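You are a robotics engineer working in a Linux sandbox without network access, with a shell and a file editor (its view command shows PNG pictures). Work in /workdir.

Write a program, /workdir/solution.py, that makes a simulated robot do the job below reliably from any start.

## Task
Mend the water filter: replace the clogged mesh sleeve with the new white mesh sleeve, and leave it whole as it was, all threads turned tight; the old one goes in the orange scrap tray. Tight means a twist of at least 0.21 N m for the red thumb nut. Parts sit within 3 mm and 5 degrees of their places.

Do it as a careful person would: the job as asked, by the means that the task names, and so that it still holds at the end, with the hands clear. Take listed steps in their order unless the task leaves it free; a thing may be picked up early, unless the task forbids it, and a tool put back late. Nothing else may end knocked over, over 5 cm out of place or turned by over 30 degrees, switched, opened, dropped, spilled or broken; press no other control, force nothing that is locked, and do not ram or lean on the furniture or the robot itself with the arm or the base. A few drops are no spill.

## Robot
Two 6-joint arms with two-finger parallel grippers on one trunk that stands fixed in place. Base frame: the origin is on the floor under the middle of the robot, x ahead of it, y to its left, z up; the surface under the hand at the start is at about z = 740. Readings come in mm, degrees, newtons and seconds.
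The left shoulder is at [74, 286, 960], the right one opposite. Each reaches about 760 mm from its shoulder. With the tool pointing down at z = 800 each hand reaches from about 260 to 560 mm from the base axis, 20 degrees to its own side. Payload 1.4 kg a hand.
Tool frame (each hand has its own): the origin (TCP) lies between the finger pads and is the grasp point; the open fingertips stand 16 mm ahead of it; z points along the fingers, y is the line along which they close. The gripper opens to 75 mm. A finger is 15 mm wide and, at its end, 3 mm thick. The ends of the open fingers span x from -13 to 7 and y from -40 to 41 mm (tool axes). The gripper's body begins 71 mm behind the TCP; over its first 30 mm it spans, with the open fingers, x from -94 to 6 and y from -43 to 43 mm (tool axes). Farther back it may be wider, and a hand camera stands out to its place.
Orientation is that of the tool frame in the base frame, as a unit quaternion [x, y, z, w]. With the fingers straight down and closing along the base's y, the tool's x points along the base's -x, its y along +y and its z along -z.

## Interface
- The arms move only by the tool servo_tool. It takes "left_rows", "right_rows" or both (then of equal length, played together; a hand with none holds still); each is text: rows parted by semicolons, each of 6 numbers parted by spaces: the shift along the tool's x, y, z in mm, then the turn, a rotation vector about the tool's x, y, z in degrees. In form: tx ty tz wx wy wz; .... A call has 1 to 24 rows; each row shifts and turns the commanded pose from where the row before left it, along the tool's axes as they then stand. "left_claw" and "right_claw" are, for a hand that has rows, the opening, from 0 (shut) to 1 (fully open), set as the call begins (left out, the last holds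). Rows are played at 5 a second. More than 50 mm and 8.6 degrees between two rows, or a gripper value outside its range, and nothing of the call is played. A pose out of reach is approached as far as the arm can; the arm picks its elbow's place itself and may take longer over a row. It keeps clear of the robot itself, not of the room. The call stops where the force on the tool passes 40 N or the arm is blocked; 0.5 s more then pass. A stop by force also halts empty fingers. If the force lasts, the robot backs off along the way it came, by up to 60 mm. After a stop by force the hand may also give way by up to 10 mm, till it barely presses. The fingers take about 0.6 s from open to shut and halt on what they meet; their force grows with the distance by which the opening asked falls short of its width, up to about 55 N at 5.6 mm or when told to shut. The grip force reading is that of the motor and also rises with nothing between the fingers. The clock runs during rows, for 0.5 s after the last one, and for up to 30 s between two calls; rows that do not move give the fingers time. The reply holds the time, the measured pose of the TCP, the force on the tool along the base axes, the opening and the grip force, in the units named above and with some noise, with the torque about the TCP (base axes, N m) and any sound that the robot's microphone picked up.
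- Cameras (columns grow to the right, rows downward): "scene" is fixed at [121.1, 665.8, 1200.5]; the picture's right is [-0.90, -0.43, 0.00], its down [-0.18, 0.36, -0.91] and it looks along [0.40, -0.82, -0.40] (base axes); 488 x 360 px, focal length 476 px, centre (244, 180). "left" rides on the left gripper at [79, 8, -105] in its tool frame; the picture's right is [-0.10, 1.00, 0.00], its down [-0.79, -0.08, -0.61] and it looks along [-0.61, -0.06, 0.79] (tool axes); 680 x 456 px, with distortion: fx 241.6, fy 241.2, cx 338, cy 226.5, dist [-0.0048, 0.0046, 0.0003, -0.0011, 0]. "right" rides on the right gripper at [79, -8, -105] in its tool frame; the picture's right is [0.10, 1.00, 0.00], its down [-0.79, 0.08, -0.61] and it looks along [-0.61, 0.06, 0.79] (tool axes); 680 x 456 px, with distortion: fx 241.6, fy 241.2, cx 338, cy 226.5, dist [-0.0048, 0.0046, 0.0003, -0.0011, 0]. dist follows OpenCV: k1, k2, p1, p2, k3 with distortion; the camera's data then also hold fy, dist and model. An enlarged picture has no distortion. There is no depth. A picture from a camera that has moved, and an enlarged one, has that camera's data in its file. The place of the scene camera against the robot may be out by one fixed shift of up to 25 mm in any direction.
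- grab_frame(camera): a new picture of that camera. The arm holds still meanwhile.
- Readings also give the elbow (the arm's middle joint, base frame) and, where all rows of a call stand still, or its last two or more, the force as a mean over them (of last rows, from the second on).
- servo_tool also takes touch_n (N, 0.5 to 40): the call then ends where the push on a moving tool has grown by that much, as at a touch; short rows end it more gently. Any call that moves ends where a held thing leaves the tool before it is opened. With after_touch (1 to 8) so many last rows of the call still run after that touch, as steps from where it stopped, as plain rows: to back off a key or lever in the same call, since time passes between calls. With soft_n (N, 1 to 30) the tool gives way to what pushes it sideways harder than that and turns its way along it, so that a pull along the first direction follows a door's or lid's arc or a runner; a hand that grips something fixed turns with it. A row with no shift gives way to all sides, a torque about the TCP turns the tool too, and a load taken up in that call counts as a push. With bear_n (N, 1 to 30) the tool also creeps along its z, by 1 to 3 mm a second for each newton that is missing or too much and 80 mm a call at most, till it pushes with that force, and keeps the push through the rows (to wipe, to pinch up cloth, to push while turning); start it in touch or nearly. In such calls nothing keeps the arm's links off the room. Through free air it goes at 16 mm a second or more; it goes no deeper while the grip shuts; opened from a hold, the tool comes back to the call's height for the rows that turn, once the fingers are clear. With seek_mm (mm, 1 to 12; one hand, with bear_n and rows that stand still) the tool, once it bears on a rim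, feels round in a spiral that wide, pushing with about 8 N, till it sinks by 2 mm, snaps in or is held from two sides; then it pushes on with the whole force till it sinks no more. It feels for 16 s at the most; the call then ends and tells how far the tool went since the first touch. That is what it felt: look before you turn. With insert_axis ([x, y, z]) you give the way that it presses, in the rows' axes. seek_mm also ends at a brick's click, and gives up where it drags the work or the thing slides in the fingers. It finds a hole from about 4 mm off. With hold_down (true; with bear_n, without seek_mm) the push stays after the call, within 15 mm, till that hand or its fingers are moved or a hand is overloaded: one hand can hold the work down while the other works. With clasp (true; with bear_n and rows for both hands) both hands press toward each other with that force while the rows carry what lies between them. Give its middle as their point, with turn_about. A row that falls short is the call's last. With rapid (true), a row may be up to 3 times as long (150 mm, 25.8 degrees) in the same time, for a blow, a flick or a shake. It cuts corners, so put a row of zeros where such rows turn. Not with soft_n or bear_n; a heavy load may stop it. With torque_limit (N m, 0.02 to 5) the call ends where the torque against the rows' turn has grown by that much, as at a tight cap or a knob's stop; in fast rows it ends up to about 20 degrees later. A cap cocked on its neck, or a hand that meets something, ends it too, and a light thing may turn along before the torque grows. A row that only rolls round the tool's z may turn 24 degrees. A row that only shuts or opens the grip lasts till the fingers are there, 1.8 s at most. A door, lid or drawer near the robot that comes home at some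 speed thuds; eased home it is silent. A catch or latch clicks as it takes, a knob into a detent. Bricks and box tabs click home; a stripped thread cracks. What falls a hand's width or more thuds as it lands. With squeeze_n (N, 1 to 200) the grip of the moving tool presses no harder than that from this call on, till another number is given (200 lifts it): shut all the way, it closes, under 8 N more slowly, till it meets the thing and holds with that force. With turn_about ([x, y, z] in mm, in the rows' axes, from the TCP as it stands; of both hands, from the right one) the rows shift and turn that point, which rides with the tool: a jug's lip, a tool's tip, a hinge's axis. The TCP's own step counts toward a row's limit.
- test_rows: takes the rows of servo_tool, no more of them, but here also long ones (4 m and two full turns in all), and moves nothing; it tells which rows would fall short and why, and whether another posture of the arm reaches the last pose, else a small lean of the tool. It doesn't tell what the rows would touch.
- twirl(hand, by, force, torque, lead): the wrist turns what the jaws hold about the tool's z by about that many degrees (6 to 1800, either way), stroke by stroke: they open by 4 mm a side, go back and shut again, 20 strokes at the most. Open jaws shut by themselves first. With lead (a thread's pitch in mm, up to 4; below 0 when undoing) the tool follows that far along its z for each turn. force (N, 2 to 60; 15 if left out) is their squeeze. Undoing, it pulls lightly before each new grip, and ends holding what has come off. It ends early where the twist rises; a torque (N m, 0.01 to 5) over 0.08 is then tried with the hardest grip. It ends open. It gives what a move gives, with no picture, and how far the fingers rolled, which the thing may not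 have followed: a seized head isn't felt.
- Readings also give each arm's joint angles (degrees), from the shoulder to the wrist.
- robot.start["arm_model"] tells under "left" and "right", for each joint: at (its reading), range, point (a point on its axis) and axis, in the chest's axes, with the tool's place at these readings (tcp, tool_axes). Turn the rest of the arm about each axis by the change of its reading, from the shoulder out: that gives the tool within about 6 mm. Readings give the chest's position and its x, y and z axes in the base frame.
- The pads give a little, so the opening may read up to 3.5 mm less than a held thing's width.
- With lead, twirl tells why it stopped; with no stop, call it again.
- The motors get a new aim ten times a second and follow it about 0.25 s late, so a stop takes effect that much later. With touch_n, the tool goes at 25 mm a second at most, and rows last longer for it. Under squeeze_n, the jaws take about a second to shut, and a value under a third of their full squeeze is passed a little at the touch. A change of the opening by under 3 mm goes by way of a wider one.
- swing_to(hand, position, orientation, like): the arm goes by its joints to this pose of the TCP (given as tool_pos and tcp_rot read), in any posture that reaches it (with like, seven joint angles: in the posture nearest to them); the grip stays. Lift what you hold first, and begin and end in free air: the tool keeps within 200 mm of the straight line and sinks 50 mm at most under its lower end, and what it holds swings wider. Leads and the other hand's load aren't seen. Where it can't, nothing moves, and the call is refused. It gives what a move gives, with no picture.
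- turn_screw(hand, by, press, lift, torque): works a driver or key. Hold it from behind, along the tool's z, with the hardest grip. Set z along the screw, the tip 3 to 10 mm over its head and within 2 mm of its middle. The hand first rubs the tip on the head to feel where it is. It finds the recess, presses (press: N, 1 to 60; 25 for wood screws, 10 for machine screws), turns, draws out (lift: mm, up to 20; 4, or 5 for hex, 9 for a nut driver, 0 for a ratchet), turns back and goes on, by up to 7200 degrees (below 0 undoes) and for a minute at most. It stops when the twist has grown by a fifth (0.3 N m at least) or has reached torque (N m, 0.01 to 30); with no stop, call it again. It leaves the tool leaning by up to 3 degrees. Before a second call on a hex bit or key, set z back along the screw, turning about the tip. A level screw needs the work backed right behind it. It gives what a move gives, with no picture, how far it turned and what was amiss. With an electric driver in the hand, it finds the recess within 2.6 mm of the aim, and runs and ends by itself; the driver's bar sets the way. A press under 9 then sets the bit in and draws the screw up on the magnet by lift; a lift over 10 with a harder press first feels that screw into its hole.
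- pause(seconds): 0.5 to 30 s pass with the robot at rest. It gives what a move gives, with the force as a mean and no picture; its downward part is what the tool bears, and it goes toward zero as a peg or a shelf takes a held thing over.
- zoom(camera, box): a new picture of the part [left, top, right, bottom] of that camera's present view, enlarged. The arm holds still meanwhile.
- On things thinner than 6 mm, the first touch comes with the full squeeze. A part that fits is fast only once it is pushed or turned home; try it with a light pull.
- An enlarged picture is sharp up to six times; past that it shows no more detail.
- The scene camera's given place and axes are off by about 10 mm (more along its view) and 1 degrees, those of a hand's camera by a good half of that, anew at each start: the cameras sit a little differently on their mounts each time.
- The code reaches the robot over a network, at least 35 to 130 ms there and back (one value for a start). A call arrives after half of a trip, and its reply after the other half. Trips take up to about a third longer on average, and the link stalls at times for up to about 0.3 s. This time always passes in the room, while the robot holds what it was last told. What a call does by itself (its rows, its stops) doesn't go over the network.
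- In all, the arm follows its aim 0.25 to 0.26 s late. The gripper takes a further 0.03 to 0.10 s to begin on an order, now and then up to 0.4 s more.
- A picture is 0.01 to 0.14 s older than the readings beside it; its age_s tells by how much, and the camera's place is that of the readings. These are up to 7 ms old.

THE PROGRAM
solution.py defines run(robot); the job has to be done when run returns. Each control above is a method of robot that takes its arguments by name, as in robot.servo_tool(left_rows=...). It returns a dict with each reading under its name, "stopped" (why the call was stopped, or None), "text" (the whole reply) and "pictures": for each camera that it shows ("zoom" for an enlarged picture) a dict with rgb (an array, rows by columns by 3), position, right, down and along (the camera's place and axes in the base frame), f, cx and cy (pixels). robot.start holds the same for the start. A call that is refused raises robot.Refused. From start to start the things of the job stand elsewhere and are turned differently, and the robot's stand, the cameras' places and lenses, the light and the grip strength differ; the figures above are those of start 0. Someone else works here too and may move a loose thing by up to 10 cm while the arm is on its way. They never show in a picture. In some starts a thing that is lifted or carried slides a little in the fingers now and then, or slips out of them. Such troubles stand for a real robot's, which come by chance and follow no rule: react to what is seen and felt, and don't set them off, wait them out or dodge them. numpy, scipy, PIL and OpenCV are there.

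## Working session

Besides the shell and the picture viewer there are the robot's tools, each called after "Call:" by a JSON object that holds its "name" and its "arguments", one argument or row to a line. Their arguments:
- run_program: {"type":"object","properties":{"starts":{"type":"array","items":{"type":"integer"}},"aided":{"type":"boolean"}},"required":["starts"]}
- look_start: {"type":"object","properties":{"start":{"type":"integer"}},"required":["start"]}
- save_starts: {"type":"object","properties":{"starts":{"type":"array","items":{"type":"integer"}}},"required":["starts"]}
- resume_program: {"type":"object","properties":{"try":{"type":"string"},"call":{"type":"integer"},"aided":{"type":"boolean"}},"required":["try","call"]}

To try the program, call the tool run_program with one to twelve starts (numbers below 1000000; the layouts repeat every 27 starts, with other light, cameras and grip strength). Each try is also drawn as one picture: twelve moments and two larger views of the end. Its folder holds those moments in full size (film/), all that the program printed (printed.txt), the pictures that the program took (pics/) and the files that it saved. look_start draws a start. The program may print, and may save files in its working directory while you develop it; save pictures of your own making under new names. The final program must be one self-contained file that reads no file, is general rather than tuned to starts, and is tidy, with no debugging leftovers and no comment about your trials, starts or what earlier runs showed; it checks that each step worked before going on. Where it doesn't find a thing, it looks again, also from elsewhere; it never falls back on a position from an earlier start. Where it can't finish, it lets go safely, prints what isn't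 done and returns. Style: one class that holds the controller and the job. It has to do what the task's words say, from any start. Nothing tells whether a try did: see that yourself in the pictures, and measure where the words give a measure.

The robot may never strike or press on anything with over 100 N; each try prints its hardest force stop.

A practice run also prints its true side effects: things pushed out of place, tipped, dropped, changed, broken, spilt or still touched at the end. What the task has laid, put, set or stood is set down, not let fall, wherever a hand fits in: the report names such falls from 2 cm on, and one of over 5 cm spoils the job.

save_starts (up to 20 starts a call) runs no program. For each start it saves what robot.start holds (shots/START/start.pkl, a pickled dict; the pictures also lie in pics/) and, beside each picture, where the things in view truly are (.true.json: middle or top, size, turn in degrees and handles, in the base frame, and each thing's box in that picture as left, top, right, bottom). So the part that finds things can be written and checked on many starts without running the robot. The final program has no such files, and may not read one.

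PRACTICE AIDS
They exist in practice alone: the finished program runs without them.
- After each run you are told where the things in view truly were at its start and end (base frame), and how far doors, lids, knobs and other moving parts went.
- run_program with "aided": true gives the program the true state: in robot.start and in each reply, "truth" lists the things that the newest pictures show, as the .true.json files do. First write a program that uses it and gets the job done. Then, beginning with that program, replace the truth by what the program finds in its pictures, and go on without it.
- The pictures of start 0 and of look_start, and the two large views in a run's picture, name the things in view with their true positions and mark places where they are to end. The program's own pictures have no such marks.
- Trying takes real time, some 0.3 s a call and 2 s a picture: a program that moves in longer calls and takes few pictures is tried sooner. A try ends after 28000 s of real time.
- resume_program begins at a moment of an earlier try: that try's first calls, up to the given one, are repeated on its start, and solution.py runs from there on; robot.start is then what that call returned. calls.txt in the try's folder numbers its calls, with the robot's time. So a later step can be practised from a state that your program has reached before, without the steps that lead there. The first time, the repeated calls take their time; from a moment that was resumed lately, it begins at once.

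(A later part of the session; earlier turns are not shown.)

```bash
cd /workdir && wc -l src/*.py && cat src/a_geom.py src/b_vision.py
```

```text
  119 src/a_geom.py
  270 src/b_vision.py
   62 src/c_model.py
  303 src/d_ctrl.py
  665 src/e_job.py
 1419 total
from types import SimpleNamespace as Bag

import cv2
import numpy as np
from scipy.spatial.transform import Rotation

HANDS = {"left": 1, "right": -1}
TABLE = 740.0
DEG = np.pi / 180


# ---------------------------------------------------------------- poses (mm, degrees)

def pose(shift=(0, 0, 0), turn=(0, 0, 0)):
    """The 4 x 4 pose of a shift and a rotation vector."""
    T = np.eye(4)
    T[:3, :3] = cv2.Rodrigues(np.asarray(turn, float) * DEG)[0]
    T[:3, 3] = shift
    return T


def step(x):
    return pose(x[:3], x[3:])


def unstep(T):
    """Shift and rotation vector of a pose that turns by less than half a turn."""
    axis = np.array([T[2, 1] - T[1, 2], T[0, 2] - T[2, 0], T[1, 0] - T[0, 1]])
    size = np.linalg.norm(axis)
    angle = np.arctan2(size, T[0, 0] + T[1, 1] + T[2, 2] - 1)
    return np.concatenate([T[:3, 3], axis * angle / (DEG * max(size, 1e-12))])


def inv(T):
    out = np.eye(4)
    out[:3, :3] = T[:3, :3].T
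    out[:3, 3] = -T[:3, :3].T @ T[:3, 3]
    return out


def apply(T, points):
    return np.asarray(points, float) @ T[:3, :3].T + T[:3, 3]


def frame(axes, origin):
    """The pose with these (nearly orthogonal) axes."""
    u, _, vt = np.linalg.svd(np.transpose(axes))
    T = pose(origin)
    T[:3, :3] = u @ vt
    return T


def from_quaternion(position, quaternion):
    return pose(position, Rotation.from_quat(quaternion).as_rotvec() / DEG)


def quaternion_of(T):
    return [float(value) for value in Rotation.from_matrix(T[:3, :3]).as_quat()]


def upright(position, yaw=0.0):
    return pose(position, (0, 0, yaw))


def yaw_of(T):
    return np.arctan2(T[1, 0], T[0, 0]) / DEG


def lean_of(T):
    return np.arccos(np.clip(T[2, 2], -1, 1)) / DEG


def wrap(angle, period=360):
    return (angle + period / 2) % period - period / 2


def hand_pose(position, yaw, tilt=0.0):
    """The tool from above, its camera facing along yaw, the fingers leaning that way by tilt."""
    return upright(position, yaw) @ pose(turn=(0, 180 - tilt, 0))


def tilt_of(tool):
    return -np.arcsin(tool[2, 0]) / DEG


def raised(T, height):
    return pose((0, 0, height)) @ T


# ---------------------------------------------------------------- kinematics

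def forward(arm, q, jacobian=False):
    """The tool's pose at these joint angles, by the robot's own model."""
    T, axes, points = np.eye(4), [], []
    for point, axis, angle in zip(arm.points, arm.axes, q - arm.home):
        if jacobian:
            axes.append(T[:3, :3] @ axis)
            points.append(apply(T, point))
        joint = pose(point, axis * angle)
        joint[:3, 3] -= joint[:3, :3] @ point
        T = T @ joint
    T = T @ arm.tool
    if not jacobian:
        return T
    return T, np.vstack([np.cross(axes, T[:3, 3] - points).T * DEG, np.transpose(axes)])


def inverse(arm, goal, q):
    """The joint angles near q that give this pose, or None."""
    q = np.array(q, float)
    for _ in range(25):
        T, J = forward(arm, q, True)
        miss = np.concatenate([goal[:3, 3] - T[:3, 3], unstep(goal @ inv(T))[3:]])
        if np.abs(miss).max() < 1e-3:
            return q
        change = np.linalg.solve(J, miss)
        q += change / max(1, np.abs(change).max() / 25)
        q[2] = max(q[2], 18)
    return None


# ---------------------------------------------------------------- solids and their edges

def tube(colour, radius, low, high, bore=0.0, at=(0, 0), edges="tbs"):
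    """An upright cylinder. Edges: top, bottom, sides, and the bore's inner rim."""
    return Bag(round=True, colour=colour, radius=radius, low=low, high=high, bore=bore,
               at=np.array(at, float), edges=edges)


def block(colour, low, high, edges=True):
    return Bag(round=False, colour=colour, low=np.array(low, float), high=np.array(high, float),
               edges=edges)


def ray_hits(solid, eye, rays):
    """How far along each ray from the eye the solid begins."""
    with np.errstate(all="ignore"):
        if solid.round:
            a, b = (solid.low - eye[2]) / rays[:, 2], (solid.high - eye[2]) / rays[:, 2]
            off = eye[:2] - solid.at
            square, along = (rays[:, :2] ** 2).sum(1), rays[:, :2] @ off

            def crossings(radius):
                root = np.sqrt(along ** 2 - square * (off @ off - radius ** 2))
                return (-along - root) / square, (-along + root) / square

            near, far = crossings(solid.radius)
            near, far = np.maximum(np.minimum(a, b), near), np.minimum(np.maximum(a, b), far)
            if solid.bore:
                a, b = crossings(solid.bore)
                near = np.where((near > a) & (near < b), b, near)
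        else:
            a, b = (solid.low - eye) / rays, (solid.high - eye) / rays
            near, far = np.minimum(a, b).max(1), np.maximum(a, b).min(1)
        return np.where((near < far) & (near > 0), near, np.inf)


def line_points(a, b, spacing):
    length = np.linalg.norm(b - a)
    count = max(2, int(length / spacing))
    share = (np.arange(count)[:, None] + 0.5) / count
    return np.hstack([a + (b - a) * share, np.tile((b - a) / length, (count, 1))])


def ring_points(centre, radius, height, spacing):
    count = max(16, int(2 * np.pi * radius / spacing))
    angle = np.arange(count) * 2 * np.pi / count
    x, y, zero = np.cos(angle), np.sin(angle), np.zeros(count)
    return np.column_stack([centre[0] + radius * x, centre[1] + radius * y, zero + height, -y, x, zero])


def outline(solid, eye, spacing):
    """Points on the solid's edges as seen from the eye, each with its tangent."""
    found = [np.zeros((0, 6))]
    if solid.round:
        for edge, radius, height in (("t", solid.radius, solid.high), ("b", solid.radius, solid.low),
                                     ("i", solid.bore, solid.high)):
            if edge in solid.edges:
                found.append(ring_points(solid.at, radius, height, spacing))
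        off = eye[:2] - solid.at
        if "s" in solid.edges and np.linalg.norm(off) > solid.radius:
            spread = np.arccos(solid.radius / np.linalg.norm(off))
            for angle in np.arctan2(off[1], off[0]) + np.array([-spread, spread]):
                xy = solid.at + solid.radius * np.array([np.cos(angle), np.sin(angle)])
                found.append(line_points(np.append(xy, solid.low), np.append(xy, solid.high), spacing))
    elif solid.edges:
        for corner in np.ndindex(2, 2, 2):
            start = np.where(corner, solid.high, solid.low)
            for axis in np.flatnonzero(np.array(corner) == 0):
                found.append(line_points(start, np.where(np.arange(3) == axis, solid.high, start), spacing))
    return np.vstack(found)


def project(view, points):
    """Pixels of points in the camera's frame."""
    return points[..., :2] / np.maximum(points[..., 2:], 1e-6) * view.f + view.centre


def cast(view, bodies, pixels):
    """Depth and number (-1 for none) of the first solid at each pixel; bodies are (solids, pose)."""
    rays = np.column_stack([(pixels - view.centre) / view.f, np.ones(len(pixels))])
    hits = np.array([ray_hits(solid, inv(T)[:3, 3], rays @ T[:3, :3]) for solids, T in bodies for solid in solids])
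    depth = hits.min(0)
    return depth, np.where(np.isfinite(depth), hits.argmin(0), -1)


def edge_pixels(view, T, edges):
    """Pixels and picture normals of edge points, and which of them lie in the picture."""
    points = apply(T, edges[:, :3])
    pixels = project(view, points)
    along = project(view, apply(T, edges[:, :3] + 0.1 * edges[:, 3:])) - pixels
    normals = along[:, ::-1] * [-1, 1] / np.maximum(np.linalg.norm(along, axis=1), 1e-9)[:, None]
    inside = (points[:, 2] > 20) & (pixels > 4).all(1) & (pixels < view.size - 5).all(1)
    return pixels, normals, inside


def sample(image, pixels):
    maps = np.asarray(pixels, np.float32)
    return cv2.remap(image, maps, None, cv2.INTER_LINEAR, borderMode=cv2.BORDER_REPLICATE)


def solid_edges(view, solids, T, others=()):
    """The visible edges of a body at pose T in the camera, with the change of colour across each."""
    eye = inv(T)[:3, 3]
    spacing = np.clip(5 * np.linalg.norm(eye) / view.f, 0.8, 2.5)
    outlines = [outline(solid, eye, spacing) for solid in solids]
    edges = np.vstack(outlines)
    owner = np.repeat(np.arange(len(solids)), [len(o) for o in outlines])
    pixels, normals, keep = edge_pixels(view, T, edges)
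    bodies = [(solids, T), *others]
    depth = apply(T, edges[:, :3])[:, 2]
    before_depth, before = cast(view, bodies, pixels - 2 * normals)
    after_depth, after = cast(view, bodies, pixels + 2 * normals)
    keep &= cast(view, bodies, pixels)[0] > depth - 0.3
    keep &= ((before == owner) | (after == owner)) & (np.minimum(before_depth, after_depth) > depth - 8)
    keep &= sample(view.hidden, pixels[None])[0] == 0
    colours = np.array([COLOURS[s.colour] for body, _ in bodies for s in body] + [COLOURS["steel"]])
    change = colours[after] - colours[before]
    size = np.linalg.norm(change, axis=1)
    return Bag(points=edges[keep, :3], pixels=pixels[keep], normals=normals[keep], owner=owner[keep],
               change=(change / np.maximum(size, 1e-6)[:, None])[keep], signed=size[keep] > 0.1)


def finger_edges(view, T):
    """The outline of both black fingers, for the tool at pose T in the camera."""
    edges = []
    for side in (1, -1):
        corners = (FINGER + [0, view.opening / 2, 0]) * [1, side, 1]
        edges += [line_points(a, b, 0.8)[1:-1] * [1, 1, 1, side, side, side] for a, b in zip(corners, corners[1:])]
    edges = np.vstack(edges)
    pixels, normals, keep = edge_pixels(view, T, edges)
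    return Bag(points=edges[keep, :3], pixels=pixels[keep], normals=normals[keep], owner=np.zeros(keep.sum(), int),
               change=np.tile([1.0, 0, 0], (keep.sum(), 1)), signed=np.ones(keep.sum(), bool))


def finger_mask(view, T):
    """Where the fingers and the gripper hide the picture."""
    mask = np.zeros(view.rgb.shape[:2], np.uint8)
    shapes = [GRIPPER] + [(np.vstack([FINGER, FINGER_ROOT]) + [0, view.opening / 2, 0]) * [1, side, 1]
                          for side in (1, -1)]
    for corners in shapes:
        cv2.fillPoly(mask, [np.round(project(view, apply(T, corners))).astype(np.int32)], 255)
    return cv2.dilate(mask, np.ones((3, 3), np.uint8), iterations=2 + int(view.f / 200))


# ---------------------------------------------------------------- fitting edges to a picture

def tints(rgb):
    """Brightness, redness and yellowness, on a scale that doesn't depend on the light."""
    return np.log(rgb + 25) @ np.array([[1 / 3, 1, 0.5], [1 / 3, -1, 0.5], [1 / 3, 0, -1]], np.float32)


def edge_response(view, edges, reach, run=1):
    """The picture across each edge, up to reach pixels either way, and how edge-like each place is over a run of points."""
    across = edges.pixels[:, None] + edges.normals[:, None] * np.arange(-reach - 1, reach + 2)[None, :, None]
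    along = edges.normals[:, None, ::-1] * [1.5, -1.5]
    profile = sum(sample(view.smooth, across + k * along) for k in (-1, 0, 1)) / 3
    tint = tints(profile)
    rise = cv2.blur(tint[:, 2:] - tint[:, :-2], (1, run))
    response = np.where(edges.signed[:, None], (rise * edges.change[:, None]).sum(2), np.abs(rise[..., 0]))
    return profile[:, 2:] - profile[:, :-2], response


def match_edges(view, edges, reach):
    """For each edge point, the distance along its normal to the picture's edge, and that edge's strength."""
    slope, response = edge_response(view, edges, reach + 3)
    middle, offsets = response[:, 3:-3], np.arange(-reach, reach + 1)
    peak = (middle >= response[:, 2:-4]) & (middle >= response[:, 4:-2])
    score = peak * np.sqrt(np.maximum(middle, 0)) * np.exp(-0.5 * (offsets / (0.8 * reach)) ** 2)
    row, best = np.arange(len(score)), score.argmax(1) + 3
    strength = np.where(score.max(1) > 0, response[row, best], 0)
    steep = (slope * slope[row, best][:, None]).sum(2)
    best = best + np.argmax([steep[row, best + k] for k in range(-2, 3)], 0) - 2
    a, b, c = (steep[row, best + k] for k in (-1, 0, 1))
    return best - reach - 3 + np.clip(0.5 * (a - c) / np.minimum(a - 2 * b + c, -1e-9), -0.5, 0.5), strength


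def best_shift(view, edges, reach):
    """The shift of all edges in the picture, up to reach pixels, at which they match best."""
    span = int(1.5 * reach) + 3
    response = np.clip(edge_response(view, edges, span, 5)[1], -0.05, 0.15) * np.where(edges.signed, 1, 0.5)[:, None]
    response = cv2.GaussianBlur(response.astype(np.float32), (9, 1), 2)
    grid = np.arange(-reach, reach + 1, 2.0)
    shifts = np.stack(np.meshgrid(grid, grid), -1).reshape(-1, 2)
    columns = np.round(shifts @ edges.normals.T + span).astype(int)
    return shifts[response[np.arange(len(response)), columns].sum(1).argmax()]


def fit_edges(view, edges_at, T, sigma, slack, noise=2.0):
    """Refines the pose T of a body in the camera until its edges lie on the picture's.

    sigma is the doubt about T along and about the body's axes, slack how far off (mm) it may be in the picture.
    """
    prior, stiffness, failed = T, np.diag(1 / np.square(sigma)), Bag(T=T, share=0.0, score=0.0)
    edges = edges_at(T)
    if len(edges.points) < 12:
        return failed
    scale = view.f / apply(T, edges.points)[:, 2].mean()
    if slack * scale > 8:
        T = pose(np.append(best_shift(view, edges, int(min(slack * scale, 110))) / scale, 0)) @ T
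    for reach in (20, 14, 10, 7, 5, 3, 3)[0 if slack > 12 else 2:]:
        edges = edges_at(T)
        if len(edges.points) < 12:
            return failed
        distance, strength = match_edges(view, edges, reach)
        found = edges.pixels + edges.normals * distance[:, None]
        trust = np.clip(strength / 0.15, 0, 1) * (strength > 0.03) * np.where(edges.signed, 1, 0.4) / noise ** 2
        for turn in range(4):
            points = apply(T, edges.points)
            miss = ((found - project(view, points)) * edges.normals).sum(1)
            pull = np.column_stack([edges.normals, -(edges.normals * points[:, :2]).sum(1) / points[:, 2]])
            pull = (pull * view.f / points[:, 2:]) @ T[:3, :3]
            J = np.hstack([pull, np.cross(edges.points, pull) * DEG])
            weight = trust / (1 + (miss / max(reach / (2 + turn), 0.8)) ** 2) ** 2
            info, force = J.T @ (J * weight[:, None]), J.T @ (weight * miss)
            change = np.linalg.solve(info + stiffness, force - stiffness @ unstep(inv(prior) @ T))
            T = T @ step(change)
    good = (np.abs(miss) < max(1.5, 0.35 * scale)) & (strength > 0.04)
    share = good[edges.signed].mean() if edges.signed.sum() >= 12 else 0.0
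    return Bag(T=T, share=share, score=share + good.mean(), info=info, force=force - info @ change, edges=edges, good=good, found=found)


def top_view(view, height, low, high):
    """The picture laid on the plane at this height, one pixel a mm from low to high (x, y), and what of it was seen."""
    x, y = np.meshgrid(np.arange(low[0], high[0]), np.arange(low[1], high[1]), indexing="ij")
    points = apply(inv(view.camera), np.stack([x, y, np.full(x.shape, height)], -1))
    pixels = project(view, points)
    seen = (points[..., 2] > 30) & (pixels > 0).all(2) & (pixels < view.size - 1).all(2)
    return tints(sample(view.smooth, pixels)), seen & (sample(view.hidden, pixels) == 0)


def disc_score(tint, seen, colour, inner, outer):
    """At each place of a top view, how well the circle of radius inner has this colour against that of radius outer."""
    level = np.where(seen, tint @ (np.array(COLOURS[colour]) / np.linalg.norm(COLOURS[colour])), np.nan)
    pad = int(max(inner, outer)) + 1
    level = np.pad(level.astype(np.float32), pad, constant_values=np.nan)
    total = 0
    for angle in np.arange(24) * np.pi / 12:
        a, b = (pad + np.round(r * np.array([np.cos(angle), np.sin(angle)])).astype(int) for r in (inner, outer))
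        rise = level[a[0]:, a[1]:][:seen.shape[0], :seen.shape[1]] - level[b[0]:, b[1]:][:seen.shape[0], :seen.shape[1]]
        total = total + np.clip(np.nan_to_num(rise) / (0.4 * np.linalg.norm(COLOURS[colour])), -1, 1)
    return total / 24


def peaks(score, least, count):
    """The best places of a score map, at least 15 pixels apart."""
    score = cv2.GaussianBlur(score.astype(np.float32), (0, 0), 1.0)
    places = np.argwhere((score >= cv2.dilate(score, np.ones((31, 31), np.uint8))) & (score > least))
    return places[np.argsort(-score[tuple(places.T)])][:count]


def mark(colour, height, on, offs, y=0.0):
    """A level disc or ring on a part: its colour and place, a radius on it and radii off it."""
    return Bag(colour=colour, height=height, on=on, offs=offs, y=y)


def likely_places(view, marks, slack=1, floor=TABLE, count=4):
    """The upright poses on this floor at which a picture best shows these marks."""
    maps = []
    for m in marks:
        tint, seen = top_view(view, floor + m.height, *AREA)
        score = np.mean([disc_score(tint, seen, m.colour, m.on, off) for off in m.offs], 0).astype(np.float32)
        score = cv2.GaussianBlur(np.maximum(score, 0) ** 2, (0, 0), 1.0)
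        maps.append(0.2 * score + 0.8 * cv2.GaussianBlur(cv2.dilate(score, np.ones((slack, slack), np.uint8)), (0, 0), 2))
    yaws = np.arange(-90, 90, 4) if any(m.y for m in marks) else np.zeros(1)
    scores = np.array([np.mean([np.roll(score, np.round(m.y * np.array([np.sin(a), -np.cos(a)])).astype(int), (0, 1))
                                for m, score in zip(marks, maps)], 0) for a in yaws * DEG])
    return [upright((*(cell + AREA[0]), floor), yaws[scores[:, cell[0], cell[1]].argmax()])
            for cell in peaks(scores.max(0), 0.09, count)]
```

```bash
cd /workdir && cat src/c_model.py src/d_ctrl.py
```

```text
# ---------------------------------------------------------------- the robot and the parts

JOINTS = [0, 1, 3, 4, 5, 6]
CHEST = np.array([0.0, 0.0, 960.0])
PIVOT = pose((400, 0, TABLE))
LAG = np.array([0.2, 0.95, 0.65, 0.7, 0.45, 0.35])
SAG = np.array([0.0, 0.0, -0.28, 0.25, 0.0, 0.0])
BACKLASH = np.array([-0.13, 0.0, 0.0, 0.0, 0.0, -0.07])
DOUBT = np.array([15, 15, 3, 0.3, 0.3, 3] + [1.5, 1.5, 1.5, 4, 4, 4] + [6, 6, 6, 0.7, 0.7, 0.7])
STRAY = np.diag(np.square([0.3, 0.3, 0.3, 0.1, 0.1, 0.1]))
FULL_OPENING = 75.0

FINGER = np.array([[6.57, 14.74, -30], [6.45, 7.55, -12.69], [5.6, 3.01, 15.5], [5.6, 0.16, 15.7],
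                   [-7.7, -0.33, 12.23], [-39.85, 1.37, -25]])
FINGER_ROOT = np.array([[-90, 0, -70], [7, 0, -70], [7, 36, -70], [7, 30, -48]])
GRIPPER = np.array([[7, -60, -62], [7, 60, -62], [-94, 60, -62], [-94, -60, -62]])
FINGER_SLICES = [(15, -8, 3), (0, -18, 6), (-13, -30, 8), (-30, -45, 14), (-48, -68, 28)]
SLAB = [block("black", (-110, -430, 810), (168, 430, 895))]
AREA = np.array([[150, -420], [660, 420]])

COLOURS = {"steel": (0, 0, 0), "black": (-1, 0, 0), "red": (-0.3, 1.4, 0.7), "brass": (-0.3, 0.25, 1),
           "blue": (-0.5, -0.6, -1.2), "white": (0.6, 0, 0), "mesh": (-0.3, 0, 0), "grime": (-0.7, 0.2, 0.4),
           "tan": (-0.2, 0.25, 0.6), "orange": (0, 0.55, 0.85)}

STUDS = (-70.0, 70.0)
BODY = [block("steel", (-54.3, -93.4, 0), (54.3, 93.4, 12)), tube("brass", 35.9, 12, 54.7, bore=26.1, edges="tbsi")]
BODY += [block("brass", (x, -14, 18), (x + 36, 14, 46), edges=False) for x in (-62, 26)]
BODY += [tube("brass", 11.85, 12, 54.6, at=(0, y)) for y in STUDS]
BODY += [tube("steel", 4, 54.6, 82, at=(0, y), edges="s") for y in STUDS]


def sleeve(colour, rim, mesh, edges):
    solids = [tube(rim, 22.9, 62, 72, bore=18.9, edges="tsi"), tube(mesh, 22, 10, 62, bore=19.5, edges=edges),
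              tube(rim, 22.9, 0, 10, bore=18.9, edges="bs")]
    return dict(solids=solids, marks=[mark(colour, 72, 21, [15, 26])], width=45.8, top=72, grip=62, depth=2, gates=[39])


# A part is held at the height grip, that far (depth) ahead of the TCP. On its way down to its seat
# it has to pass something narrow at each of the heights in gates.
COVER = dict(solids=[tube("black", 29.3, 0.7, 53.2), block("black", (-13.85, -84.8, 0.7), (13.85, 84.8, 9))],
             marks=[mark("black", 53, 22, [36])] + [mark("black", 9, 9, [19], y) for y in STUDS],
             width=58.8, top=53, grip=38, depth=2, gates=[47, 27])
NUT = dict(solids=[tube("red", 14.65, 6.7, 17.6, bore=3.9, edges="tbsi"), tube("red", 7, 0, 6.7, edges="")],
           marks=[mark("red", 18, 8, [21])], width=29.3, top=18, grip=13, depth=9, gates=[18])
STRAINER = dict(solids=[tube("blue", 22.05, 30.2, 43.6, bore=13.9, edges="tbsi"), tube("blue", 17.6, 0, 30.2, bore=14, edges="")],
                marks=[mark("blue", 43.6, 18, [28])], width=44.5, top=44, grip=39, depth=11, gates=[30])
TRAY = dict(solids=[block("orange", (-60, -75, 0), (60, 75, 4))]
            + [block("orange", (x, -75, 0), (x + 4, 75, 30)) for x in (-60, 56)]
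            + [block("orange", (-60, y, 0), (60, y + 4, 30)) for y in (-75, 71)])
PARTS = {"right nut": (NUT, (0, STUDS[0], 64)), "left nut": (NUT, (0, STUDS[1], 64)), "cover": (COVER, (0, 0, 55)),
         "strainer": (STRAINER, (0, 0, 58)), "old sleeve": (sleeve("tan", "tan", "grime", "bs"), (0, 0, 16)),
         "new sleeve": (sleeve("white", "steel", "mesh", "b"), (0, 0, 16)), "tray": (TRAY, (0, 0, 0))}
BODY_MARKS = [mark("brass", 55, 31, [42])] + [mark("brass", 55, 8, [18], y) for y in STUDS]
PITCH = 1.25
NUT_TILTS = (15, 22, 29, 35)
TILTS = (15, 25, 3, 35, -10, -25)
FEELERS = [(0, 0), (0, 0), (1.5, 0), (-1.5, 0), (0, 1.5), (0, -1.5)]
OUTLOOKS = [(x, y) for x in (250, 350, 450) for y in (-230, -70, 70, 230)]
THREAD = 7.6
TIGHT = 0.42


def eased(rows):
    """Shares of a way, for about so many rows at full pace, with a gentle end."""
    count = int(1.5 * rows) + 1
    return np.sin(np.arange(1, count + 1) / count * np.pi / 2)


def moved(solids, shift):
    """The same solids, shifted."""
    out = [Bag(**vars(solid)) for solid in solids]
    for solid in out:
        if solid.round:
            solid.at, solid.low, solid.high = solid.at + shift[:2], solid.low + shift[2], solid.high + shift[2]
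        else:
            solid.low, solid.high = solid.low + shift, solid.high + shift
    return out


def corners_of(solids):
    return np.vstack([ring_points(s.at, s.radius, z, 1e3)[:, :3] for s in solids if s.round for z in (s.low, s.high)]
                     + [np.where(list(np.ndindex(2, 2, 2)), s.high, s.low) for s in solids if not s.round])


def distance_to(bodies, points):
    """How near any of the points comes to any of the bodies (solids, pose); below 0 if inside."""
    nearest = np.inf
    for solids, T in bodies:
        local = apply(inv(T), points)
        for s in solids:
            if s.round:
                gaps = np.column_stack([np.linalg.norm(local[:, :2] - s.at, axis=1) - s.radius,
                                        np.maximum(s.low - local[:, 2], local[:, 2] - s.high)])
            else:
                gaps = np.maximum(s.low - local, local - s.high)
            nearest = min(nearest, (np.linalg.norm(np.maximum(gaps, 0), axis=1) + np.minimum(gaps.max(1), 0)).min())
    return nearest


def hand_points(opening):
    """Points on the outside of the fingers, the gripper and its camera, in the tool's frame."""
    points = [[x, side * (opening / 2 + y), z] for z, back, thick in FINGER_SLICES for side in (1, -1)
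              for x in np.linspace(back, 7, 4) for y in (0, thick)]
    points += [[x, y, z] for x in (-94, -60, -25, 8) for y in (-50, -17, 17, 50) for z in (-66, -105)]
    points += [[x, y, z] for x in (35, 66, 110) for y in (-24, 0, 24) for z in (-95, -140)]
    return np.array(points, float)


def bare_table(view):
    """Which cells of the work area show smooth, bare steel."""
    tint, seen = top_view(view, TABLE, *AREA)
    tint = cv2.GaussianBlur(tint, (0, 0), 1.5)
    rough = np.linalg.norm(np.dstack([cv2.Sobel(tint, -1, 1, 0), cv2.Sobel(tint, -1, 0, 1)]), axis=2) / 8
    smooth = seen & (rough < 0.02)
    middle = np.s_[60:380, 170:-170]
    if smooth[middle].sum() < 2000:
        return np.zeros_like(smooth)
    off = tint - np.median(tint[middle][smooth[middle]], 0)
    return smooth & (off[..., 0] > -0.6) & (np.abs(off[..., 1:]).max(2) < 0.14)


def tray_place(view):
    """Where a picture shows the orange tray, or None."""
    levels = []
    for height in (4, 30):
        tint, seen = top_view(view, TABLE + height, *AREA)
        red, yellow = tint[..., 1], tint[..., 2]
        levels.append(np.where((red > 0.33) & (yellow > 0.45) & (red < 0.95 * yellow), 1.0, -1.0) * seen)
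    level = cv2.resize(np.min(levels, 0), None, fx=0.5, fy=0.5, interpolation=cv2.INTER_AREA).astype(np.float32)
    cells = np.dstack([*np.mgrid[-100:101:2, -100:101:2], np.zeros((101, 101))])
    best = (0.3, None)
    for yaw in range(-90, 90, 6):
        inside = (np.abs(apply(upright((0, 0, 0), -yaw), cells)[..., :2]) < TRAY["solids"][0].high[:2]).all(2)
        score = cv2.filter2D(level, -1, (inside / inside.sum()).astype(np.float32), borderType=cv2.BORDER_CONSTANT)
        if score.max() > best[0]:
            middle = np.argwhere(score > score.max() - 0.01).mean(0)
            best = (score.max(), upright((*(2 * middle + AREA[0]), TABLE), yaw))
    return best[1]


def make_thing(name, kind, seat):
    """A part is in the hand of arm (at grasp), on the filter (at rest) or on the table (at T)."""
    fitted = name not in ("new sleeve", "tray")
    return Bag(name=name, **kind, round=all(s.round for s in kind["solids"]), seat=pose(seat), untouched=fitted,
               rest=pose(seat) if fitted else None, T=None, arm=None, grasp=None)


def true_tool(arm, q, sense, errors):
    """Where the tool really is at these joint readings, given the arm's errors (stand, joints, camera)."""
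    return PIVOT @ step(errors[:6]) @ inv(PIVOT) @ forward(arm, q + errors[6:12] + BACKLASH * sense)


def true_mount(arm, errors):
    return step(errors[12:]) @ arm.mount


def calibrate(arm):
    """Fits the arm's errors to all that its camera has seen of its own fingers and of the filter."""
    def misses(errors):
        back = inv(true_mount(arm, errors))
        return np.array([unstep(s.back @ back @ (np.eye(4) if s.target is None else
                                                 inv(true_tool(arm, s.q, s.sense, errors)) @ s.target))
                         for s in arm.sightings])

    for turn in range(4):
        miss = misses(arm.errors)
        slopes = np.stack([(misses(arm.errors + 0.01 * e) - miss) / 0.01 for e in np.eye(18)], -1)
        info, force = np.diag(DOUBT ** -2.0), -arm.errors / DOUBT ** 2
        for s, m, J in zip(arm.sightings, miss, slopes):
            weight = 1 / (1 + m @ s.info @ m / 60) if turn > 1 else 1
            info, force = info + weight * J.T @ s.info @ J, force + weight * J.T @ (s.force - s.info @ m)
        arm.errors = arm.errors + np.linalg.solve(info, force)


class Job:
    def __init__(self, robot):
        self.robot = robot
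        self.arms = {hand: self.make_arm(hand) for hand in HANDS}
        self.filter = None
        self.bare = np.zeros(AREA[1] - AREA[0], bool)
        self.things = {name: make_thing(name, *part) for name, part in PARTS.items()}

    def make_arm(self, hand):
        start = self.robot.start
        model, picture = start["arm_model"][hand], start["pictures"][hand]
        home, limits, points, axes = (np.array(model[key], float)[JOINTS] for key in ("at", "range", "point", "axis"))
        reading = from_quaternion(start[hand + "_tool_pos"], start[hand + "_tcp_rot"])
        camera = frame([picture["right"], picture["down"], picture["along"]], picture["position"])
        arm = Bag(hand=hand, home=home, limits=limits, points=points + CHEST,
                  axes=axes / np.linalg.norm(axes, axis=1)[:, None],
                  tool=frame(model["tool_axes"], model["tcp"] + CHEST), mount=inv(reading) @ camera,
                  lens=Bag(f=picture["f"], centre=np.array([picture["cx"], picture["cy"]])),
                  frame_size=np.array(picture["rgb"].shape[1::-1]), errors=np.zeros(18), sightings=[],
                  sense=np.zeros(6), parked=False, adrift=False, opening=start[hand + "_opening"], aim=reading)
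        arm.q = inverse(arm, reading, home)
        arm.want, arm.order = arm.q.copy(), arm.q.copy()
        return arm

    # ------------------------------------------------------------ moving

    def note(self, mover, reply):
        """Takes in the readings after a move of this arm; tells whether it went through.

        Here and below, an InterruptedError names a thing that is no longer where it was.
        """
        for hand, arm in self.arms.items():
            rough = np.array(reply[hand + "_joint angles"])[JOINTS]
            q = inverse(arm, from_quaternion(reply[hand + "_tool_pos"], reply[hand + "_tcp_rot"]), rough)
            q = rough if q is None else q
            travel = q - arm.q
            arm.sense = np.clip(arm.sense + np.sign(travel) * np.maximum(np.abs(travel) - 0.04, 0) / 0.13, -1, 1)
            arm.q, arm.opening = q, reply[hand + "_opening"]
            arm.force, arm.moment = np.array(reply[hand + "_force"]), np.array(reply[hand + "_moment"])
        stopped = bool(reply["stopped"]) or "out of reach" in reply["text"]
        if stopped:
            self.halt(mover)
        for thing in self.things.values():
            if thing.arm and not self.holds(thing.arm, thing):
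                raise InterruptedError(thing.name)
        return not stopped

    def halt(self, arm):
        arm.want, arm.order, arm.aim, arm.adrift = arm.q, arm.q, forward(arm, arm.q), True

    def tool(self, arm, q=None):
        return true_tool(arm, arm.q if q is None else q, arm.sense, arm.errors)

    def solve(self, arm, goal, near=None):
        """The joint readings at which the tool really is at the goal, or None if that is out of reach."""
        goal = PIVOT @ inv(step(arm.errors[:6])) @ inv(PIVOT) @ goal
        if near is None:
            towards = goal[:2, 3] - arm.points[0, :2]
            heading = np.arctan2(towards[1], towards[0]) / DEG
            turn = wrap(heading - yaw_of(goal) + 180)
            near = np.array([heading, 30, 70, 80, 90, turn]) * [arm.axes[0, 2], 1, 1, 1, 1, arm.axes[0, 2]]
        offset = arm.errors[6:12] + BACKLASH * arm.sense
        q = inverse(arm, goal, near + offset)
        return None if q is None else q - offset

    def room(self, arm, q):
        """By how many degrees the joints stay clear of their limits and of a stretched elbow."""
        if q is None:
            return -90.0
        return min((q - arm.limits[:, 0]).min(), (arm.limits[:, 1] - q).min(), q[2] - 28)

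    def send(self, arm, orders, opening=None, **options):
        """Plays a list of joint orders as rows."""
        rows, longest = [], 3 if options.get("rapid") else 1
        for order in np.clip(orders, arm.limits[:, 0] + 0.4, arm.limits[:, 1] - 0.4):
            whole = unstep(inv(arm.aim) @ forward(arm, order))
            count = int(max(np.linalg.norm(whole[:3]) / 46, np.linalg.norm(whole[3:]) / 8.2) / longest) + 1
            for share in np.arange(1, count + 1) / count:
                row = np.round(unstep(inv(arm.aim) @ forward(arm, arm.order + share * (order - arm.order))), 3)
                rows.append(" ".join("%.3f" % value for value in row))
                arm.aim = arm.aim @ step(row)
            arm.order = order
        if opening is not None:
            options[arm.hand + "_claw"] = float(np.clip(opening / FULL_OPENING, 0, 1))
        try:
            return all(self.note(arm, self.robot.servo_tool(**{arm.hand + "_rows": ";".join(rows[k:k + 24])}, **options))
                       for k in range(0, len(rows), 24))
        except InterruptedError:
            self.halt(arm)
            raise

    def anchor(self, arm):
        """Gives the robot the commanded pose anew; rows only add up, so it drifts, and a stop leaves it uncertain."""
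        arm.adrift = False
        self.note(arm, self.robot.swing_to(hand=arm.hand, position=list(arm.aim[:3, 3]), orientation=quaternion_of(arm.aim),
                                           like=list(np.insert(arm.order, 2, 0))))

    def follow(self, arm, path, rest=1, **options):
        """Moves through a list of joint angles, each joint's order leading by what its friction holds back."""
        orders, lead = [], arm.order - arm.want
        for q in path:
            lead = np.clip(lead + 2.5 * (q - arm.want), SAG - LAG, SAG + LAG)
            arm.want = q
            orders.append(q + lead)
        return self.send(arm, orders + orders[-1:] * rest, **options)

    def line(self, arm, q, goal, pace):
        """Joint angles from q straight to the goal, about pace mm apart and closer at the end."""
        start, path = self.tool(arm, q), []
        whole = unstep(inv(start) @ goal)
        for share in eased(max(np.linalg.norm(whole[:3]), 4 * np.linalg.norm(whole[3:])) / pace):
            q = self.solve(arm, start @ step(share * whole), q)
            if q is None:
                raise RuntimeError("a pose is out of the %s arm's reach" % arm.hand)
            path.append(q)
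        return path

    def glide(self, arm, goal, pace=15.0, **options):
        return self.follow(arm, self.line(arm, arm.want, goal, pace), **options)

    def lift(self, arm, height, pace=15.0, **options):
        return self.glide(arm, raised(self.tool(arm, arm.want), height), pace, **options)

    def swing(self, arm, q, **options):
        """Moves joint by joint to these angles; for ways through free air."""
        start = arm.want
        way = np.linalg.norm(forward(arm, q)[:3, 3] - forward(arm, start)[:3, 3])
        shares = eased(max(way / 40, np.abs(q - start).max() / 8))
        return self.follow(arm, [start + share * (q - start) for share in shares], **options)

    def vantage(self, arm, position, yaw, least_tilt=0):
        """Joint angles for a look from this place, the hand leaning as far as its reach calls for; or None."""
        for tilt in range(least_tilt, 36, 7):
            q = self.solve(arm, hand_pose(position, yaw, tilt))
            if self.room(arm, q) > 2:
                return q
        return None

    def aim(self, arm, goal, points=((0, 0, 0),), tolerance=1.0, rise=10.0):
        """Comes down onto the goal, and again with a corrected aim until these points of the tool are on it.

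        The joints stick and jump in small moves, but a longer move repeats well.
        """
        shift = np.zeros(6)
        for _ in range(4):
            target = pose(goal[:3, 3]) @ step(shift) @ pose(-goal[:3, 3]) @ goal
            path = self.line(arm, arm.want, raised(target, rise), 15)
            self.follow(arm, path + self.line(arm, path[-1], target, 4))
            miss = apply(goal, points) - apply(self.tool(arm), points)
            if np.linalg.norm(miss[:, :2], axis=1).max() < tolerance and abs(miss[:, 2].mean()) < 2.5:
                return
            shift[:3] += 0.6 * miss.mean(0)
            shift[5] += 0.6 * wrap(yaw_of(goal) - yaw_of(self.tool(arm))) * (len(points) > 1)

    def grip(self, arm, opening, **options):
        rows = 2 + int(abs(opening - arm.opening) / 25)
        return self.send(arm, [arm.order] * rows, opening, **options)

    # ------------------------------------------------------------ looking

    def camera(self, arm):
        return self.tool(arm) @ true_mount(arm, arm.errors)

    def look(self, arm, points=None, margin=12):
        """A picture by this hand's camera, enlarged to these points with a margin in mm."""
        low, high = np.zeros(2), arm.frame_size
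        if points is not None:
            local = apply(inv(self.camera(arm)), points)
            pixels = np.clip(project(arm.lens, local), 0, arm.frame_size)
            pad = margin * arm.lens.f / max(local[:, 2].mean(), 50)
            middle = (pixels.min(0) + pixels.max(0)) / 2
            half = np.maximum(np.ptp(pixels, axis=0) / 2 + pad, arm.frame_size / 11)
            half = np.minimum((half / arm.frame_size).max(), 0.5) * arm.frame_size
            middle = np.clip(middle, half, arm.frame_size - half)
            low, high = middle - half, middle + half
        picture = self.robot.zoom(camera=arm.hand, box=[int(round(v)) for v in (*low, *high)])["pictures"]["zoom"]
        view = Bag(rgb=picture["rgb"], smooth=cv2.GaussianBlur(picture["rgb"].astype(np.float32), (0, 0), 0.7),
                   f=picture["f"], centre=np.array([picture["cx"], picture["cy"]]) - 0.5,
                   size=np.array(picture["rgb"].shape[1::-1]), opening=arm.opening, camera=self.camera(arm))
        view.hidden = finger_mask(view, inv(true_mount(arm, arm.errors)))
        return view

    def learn(self, arm, fit, target):
        """Adds a fitted pose, of the filter or (without a target) of the fingers, to the arm's calibration."""
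        soften = np.linalg.inv(np.eye(6) + fit.info @ STRAY * (0.05 if target is None else 1))
        arm.sightings.append(Bag(back=inv(fit.T), info=soften @ fit.info, force=soften @ fit.force,
                                 target=target, q=arm.q, sense=arm.sense))
        calibrate(arm)
```

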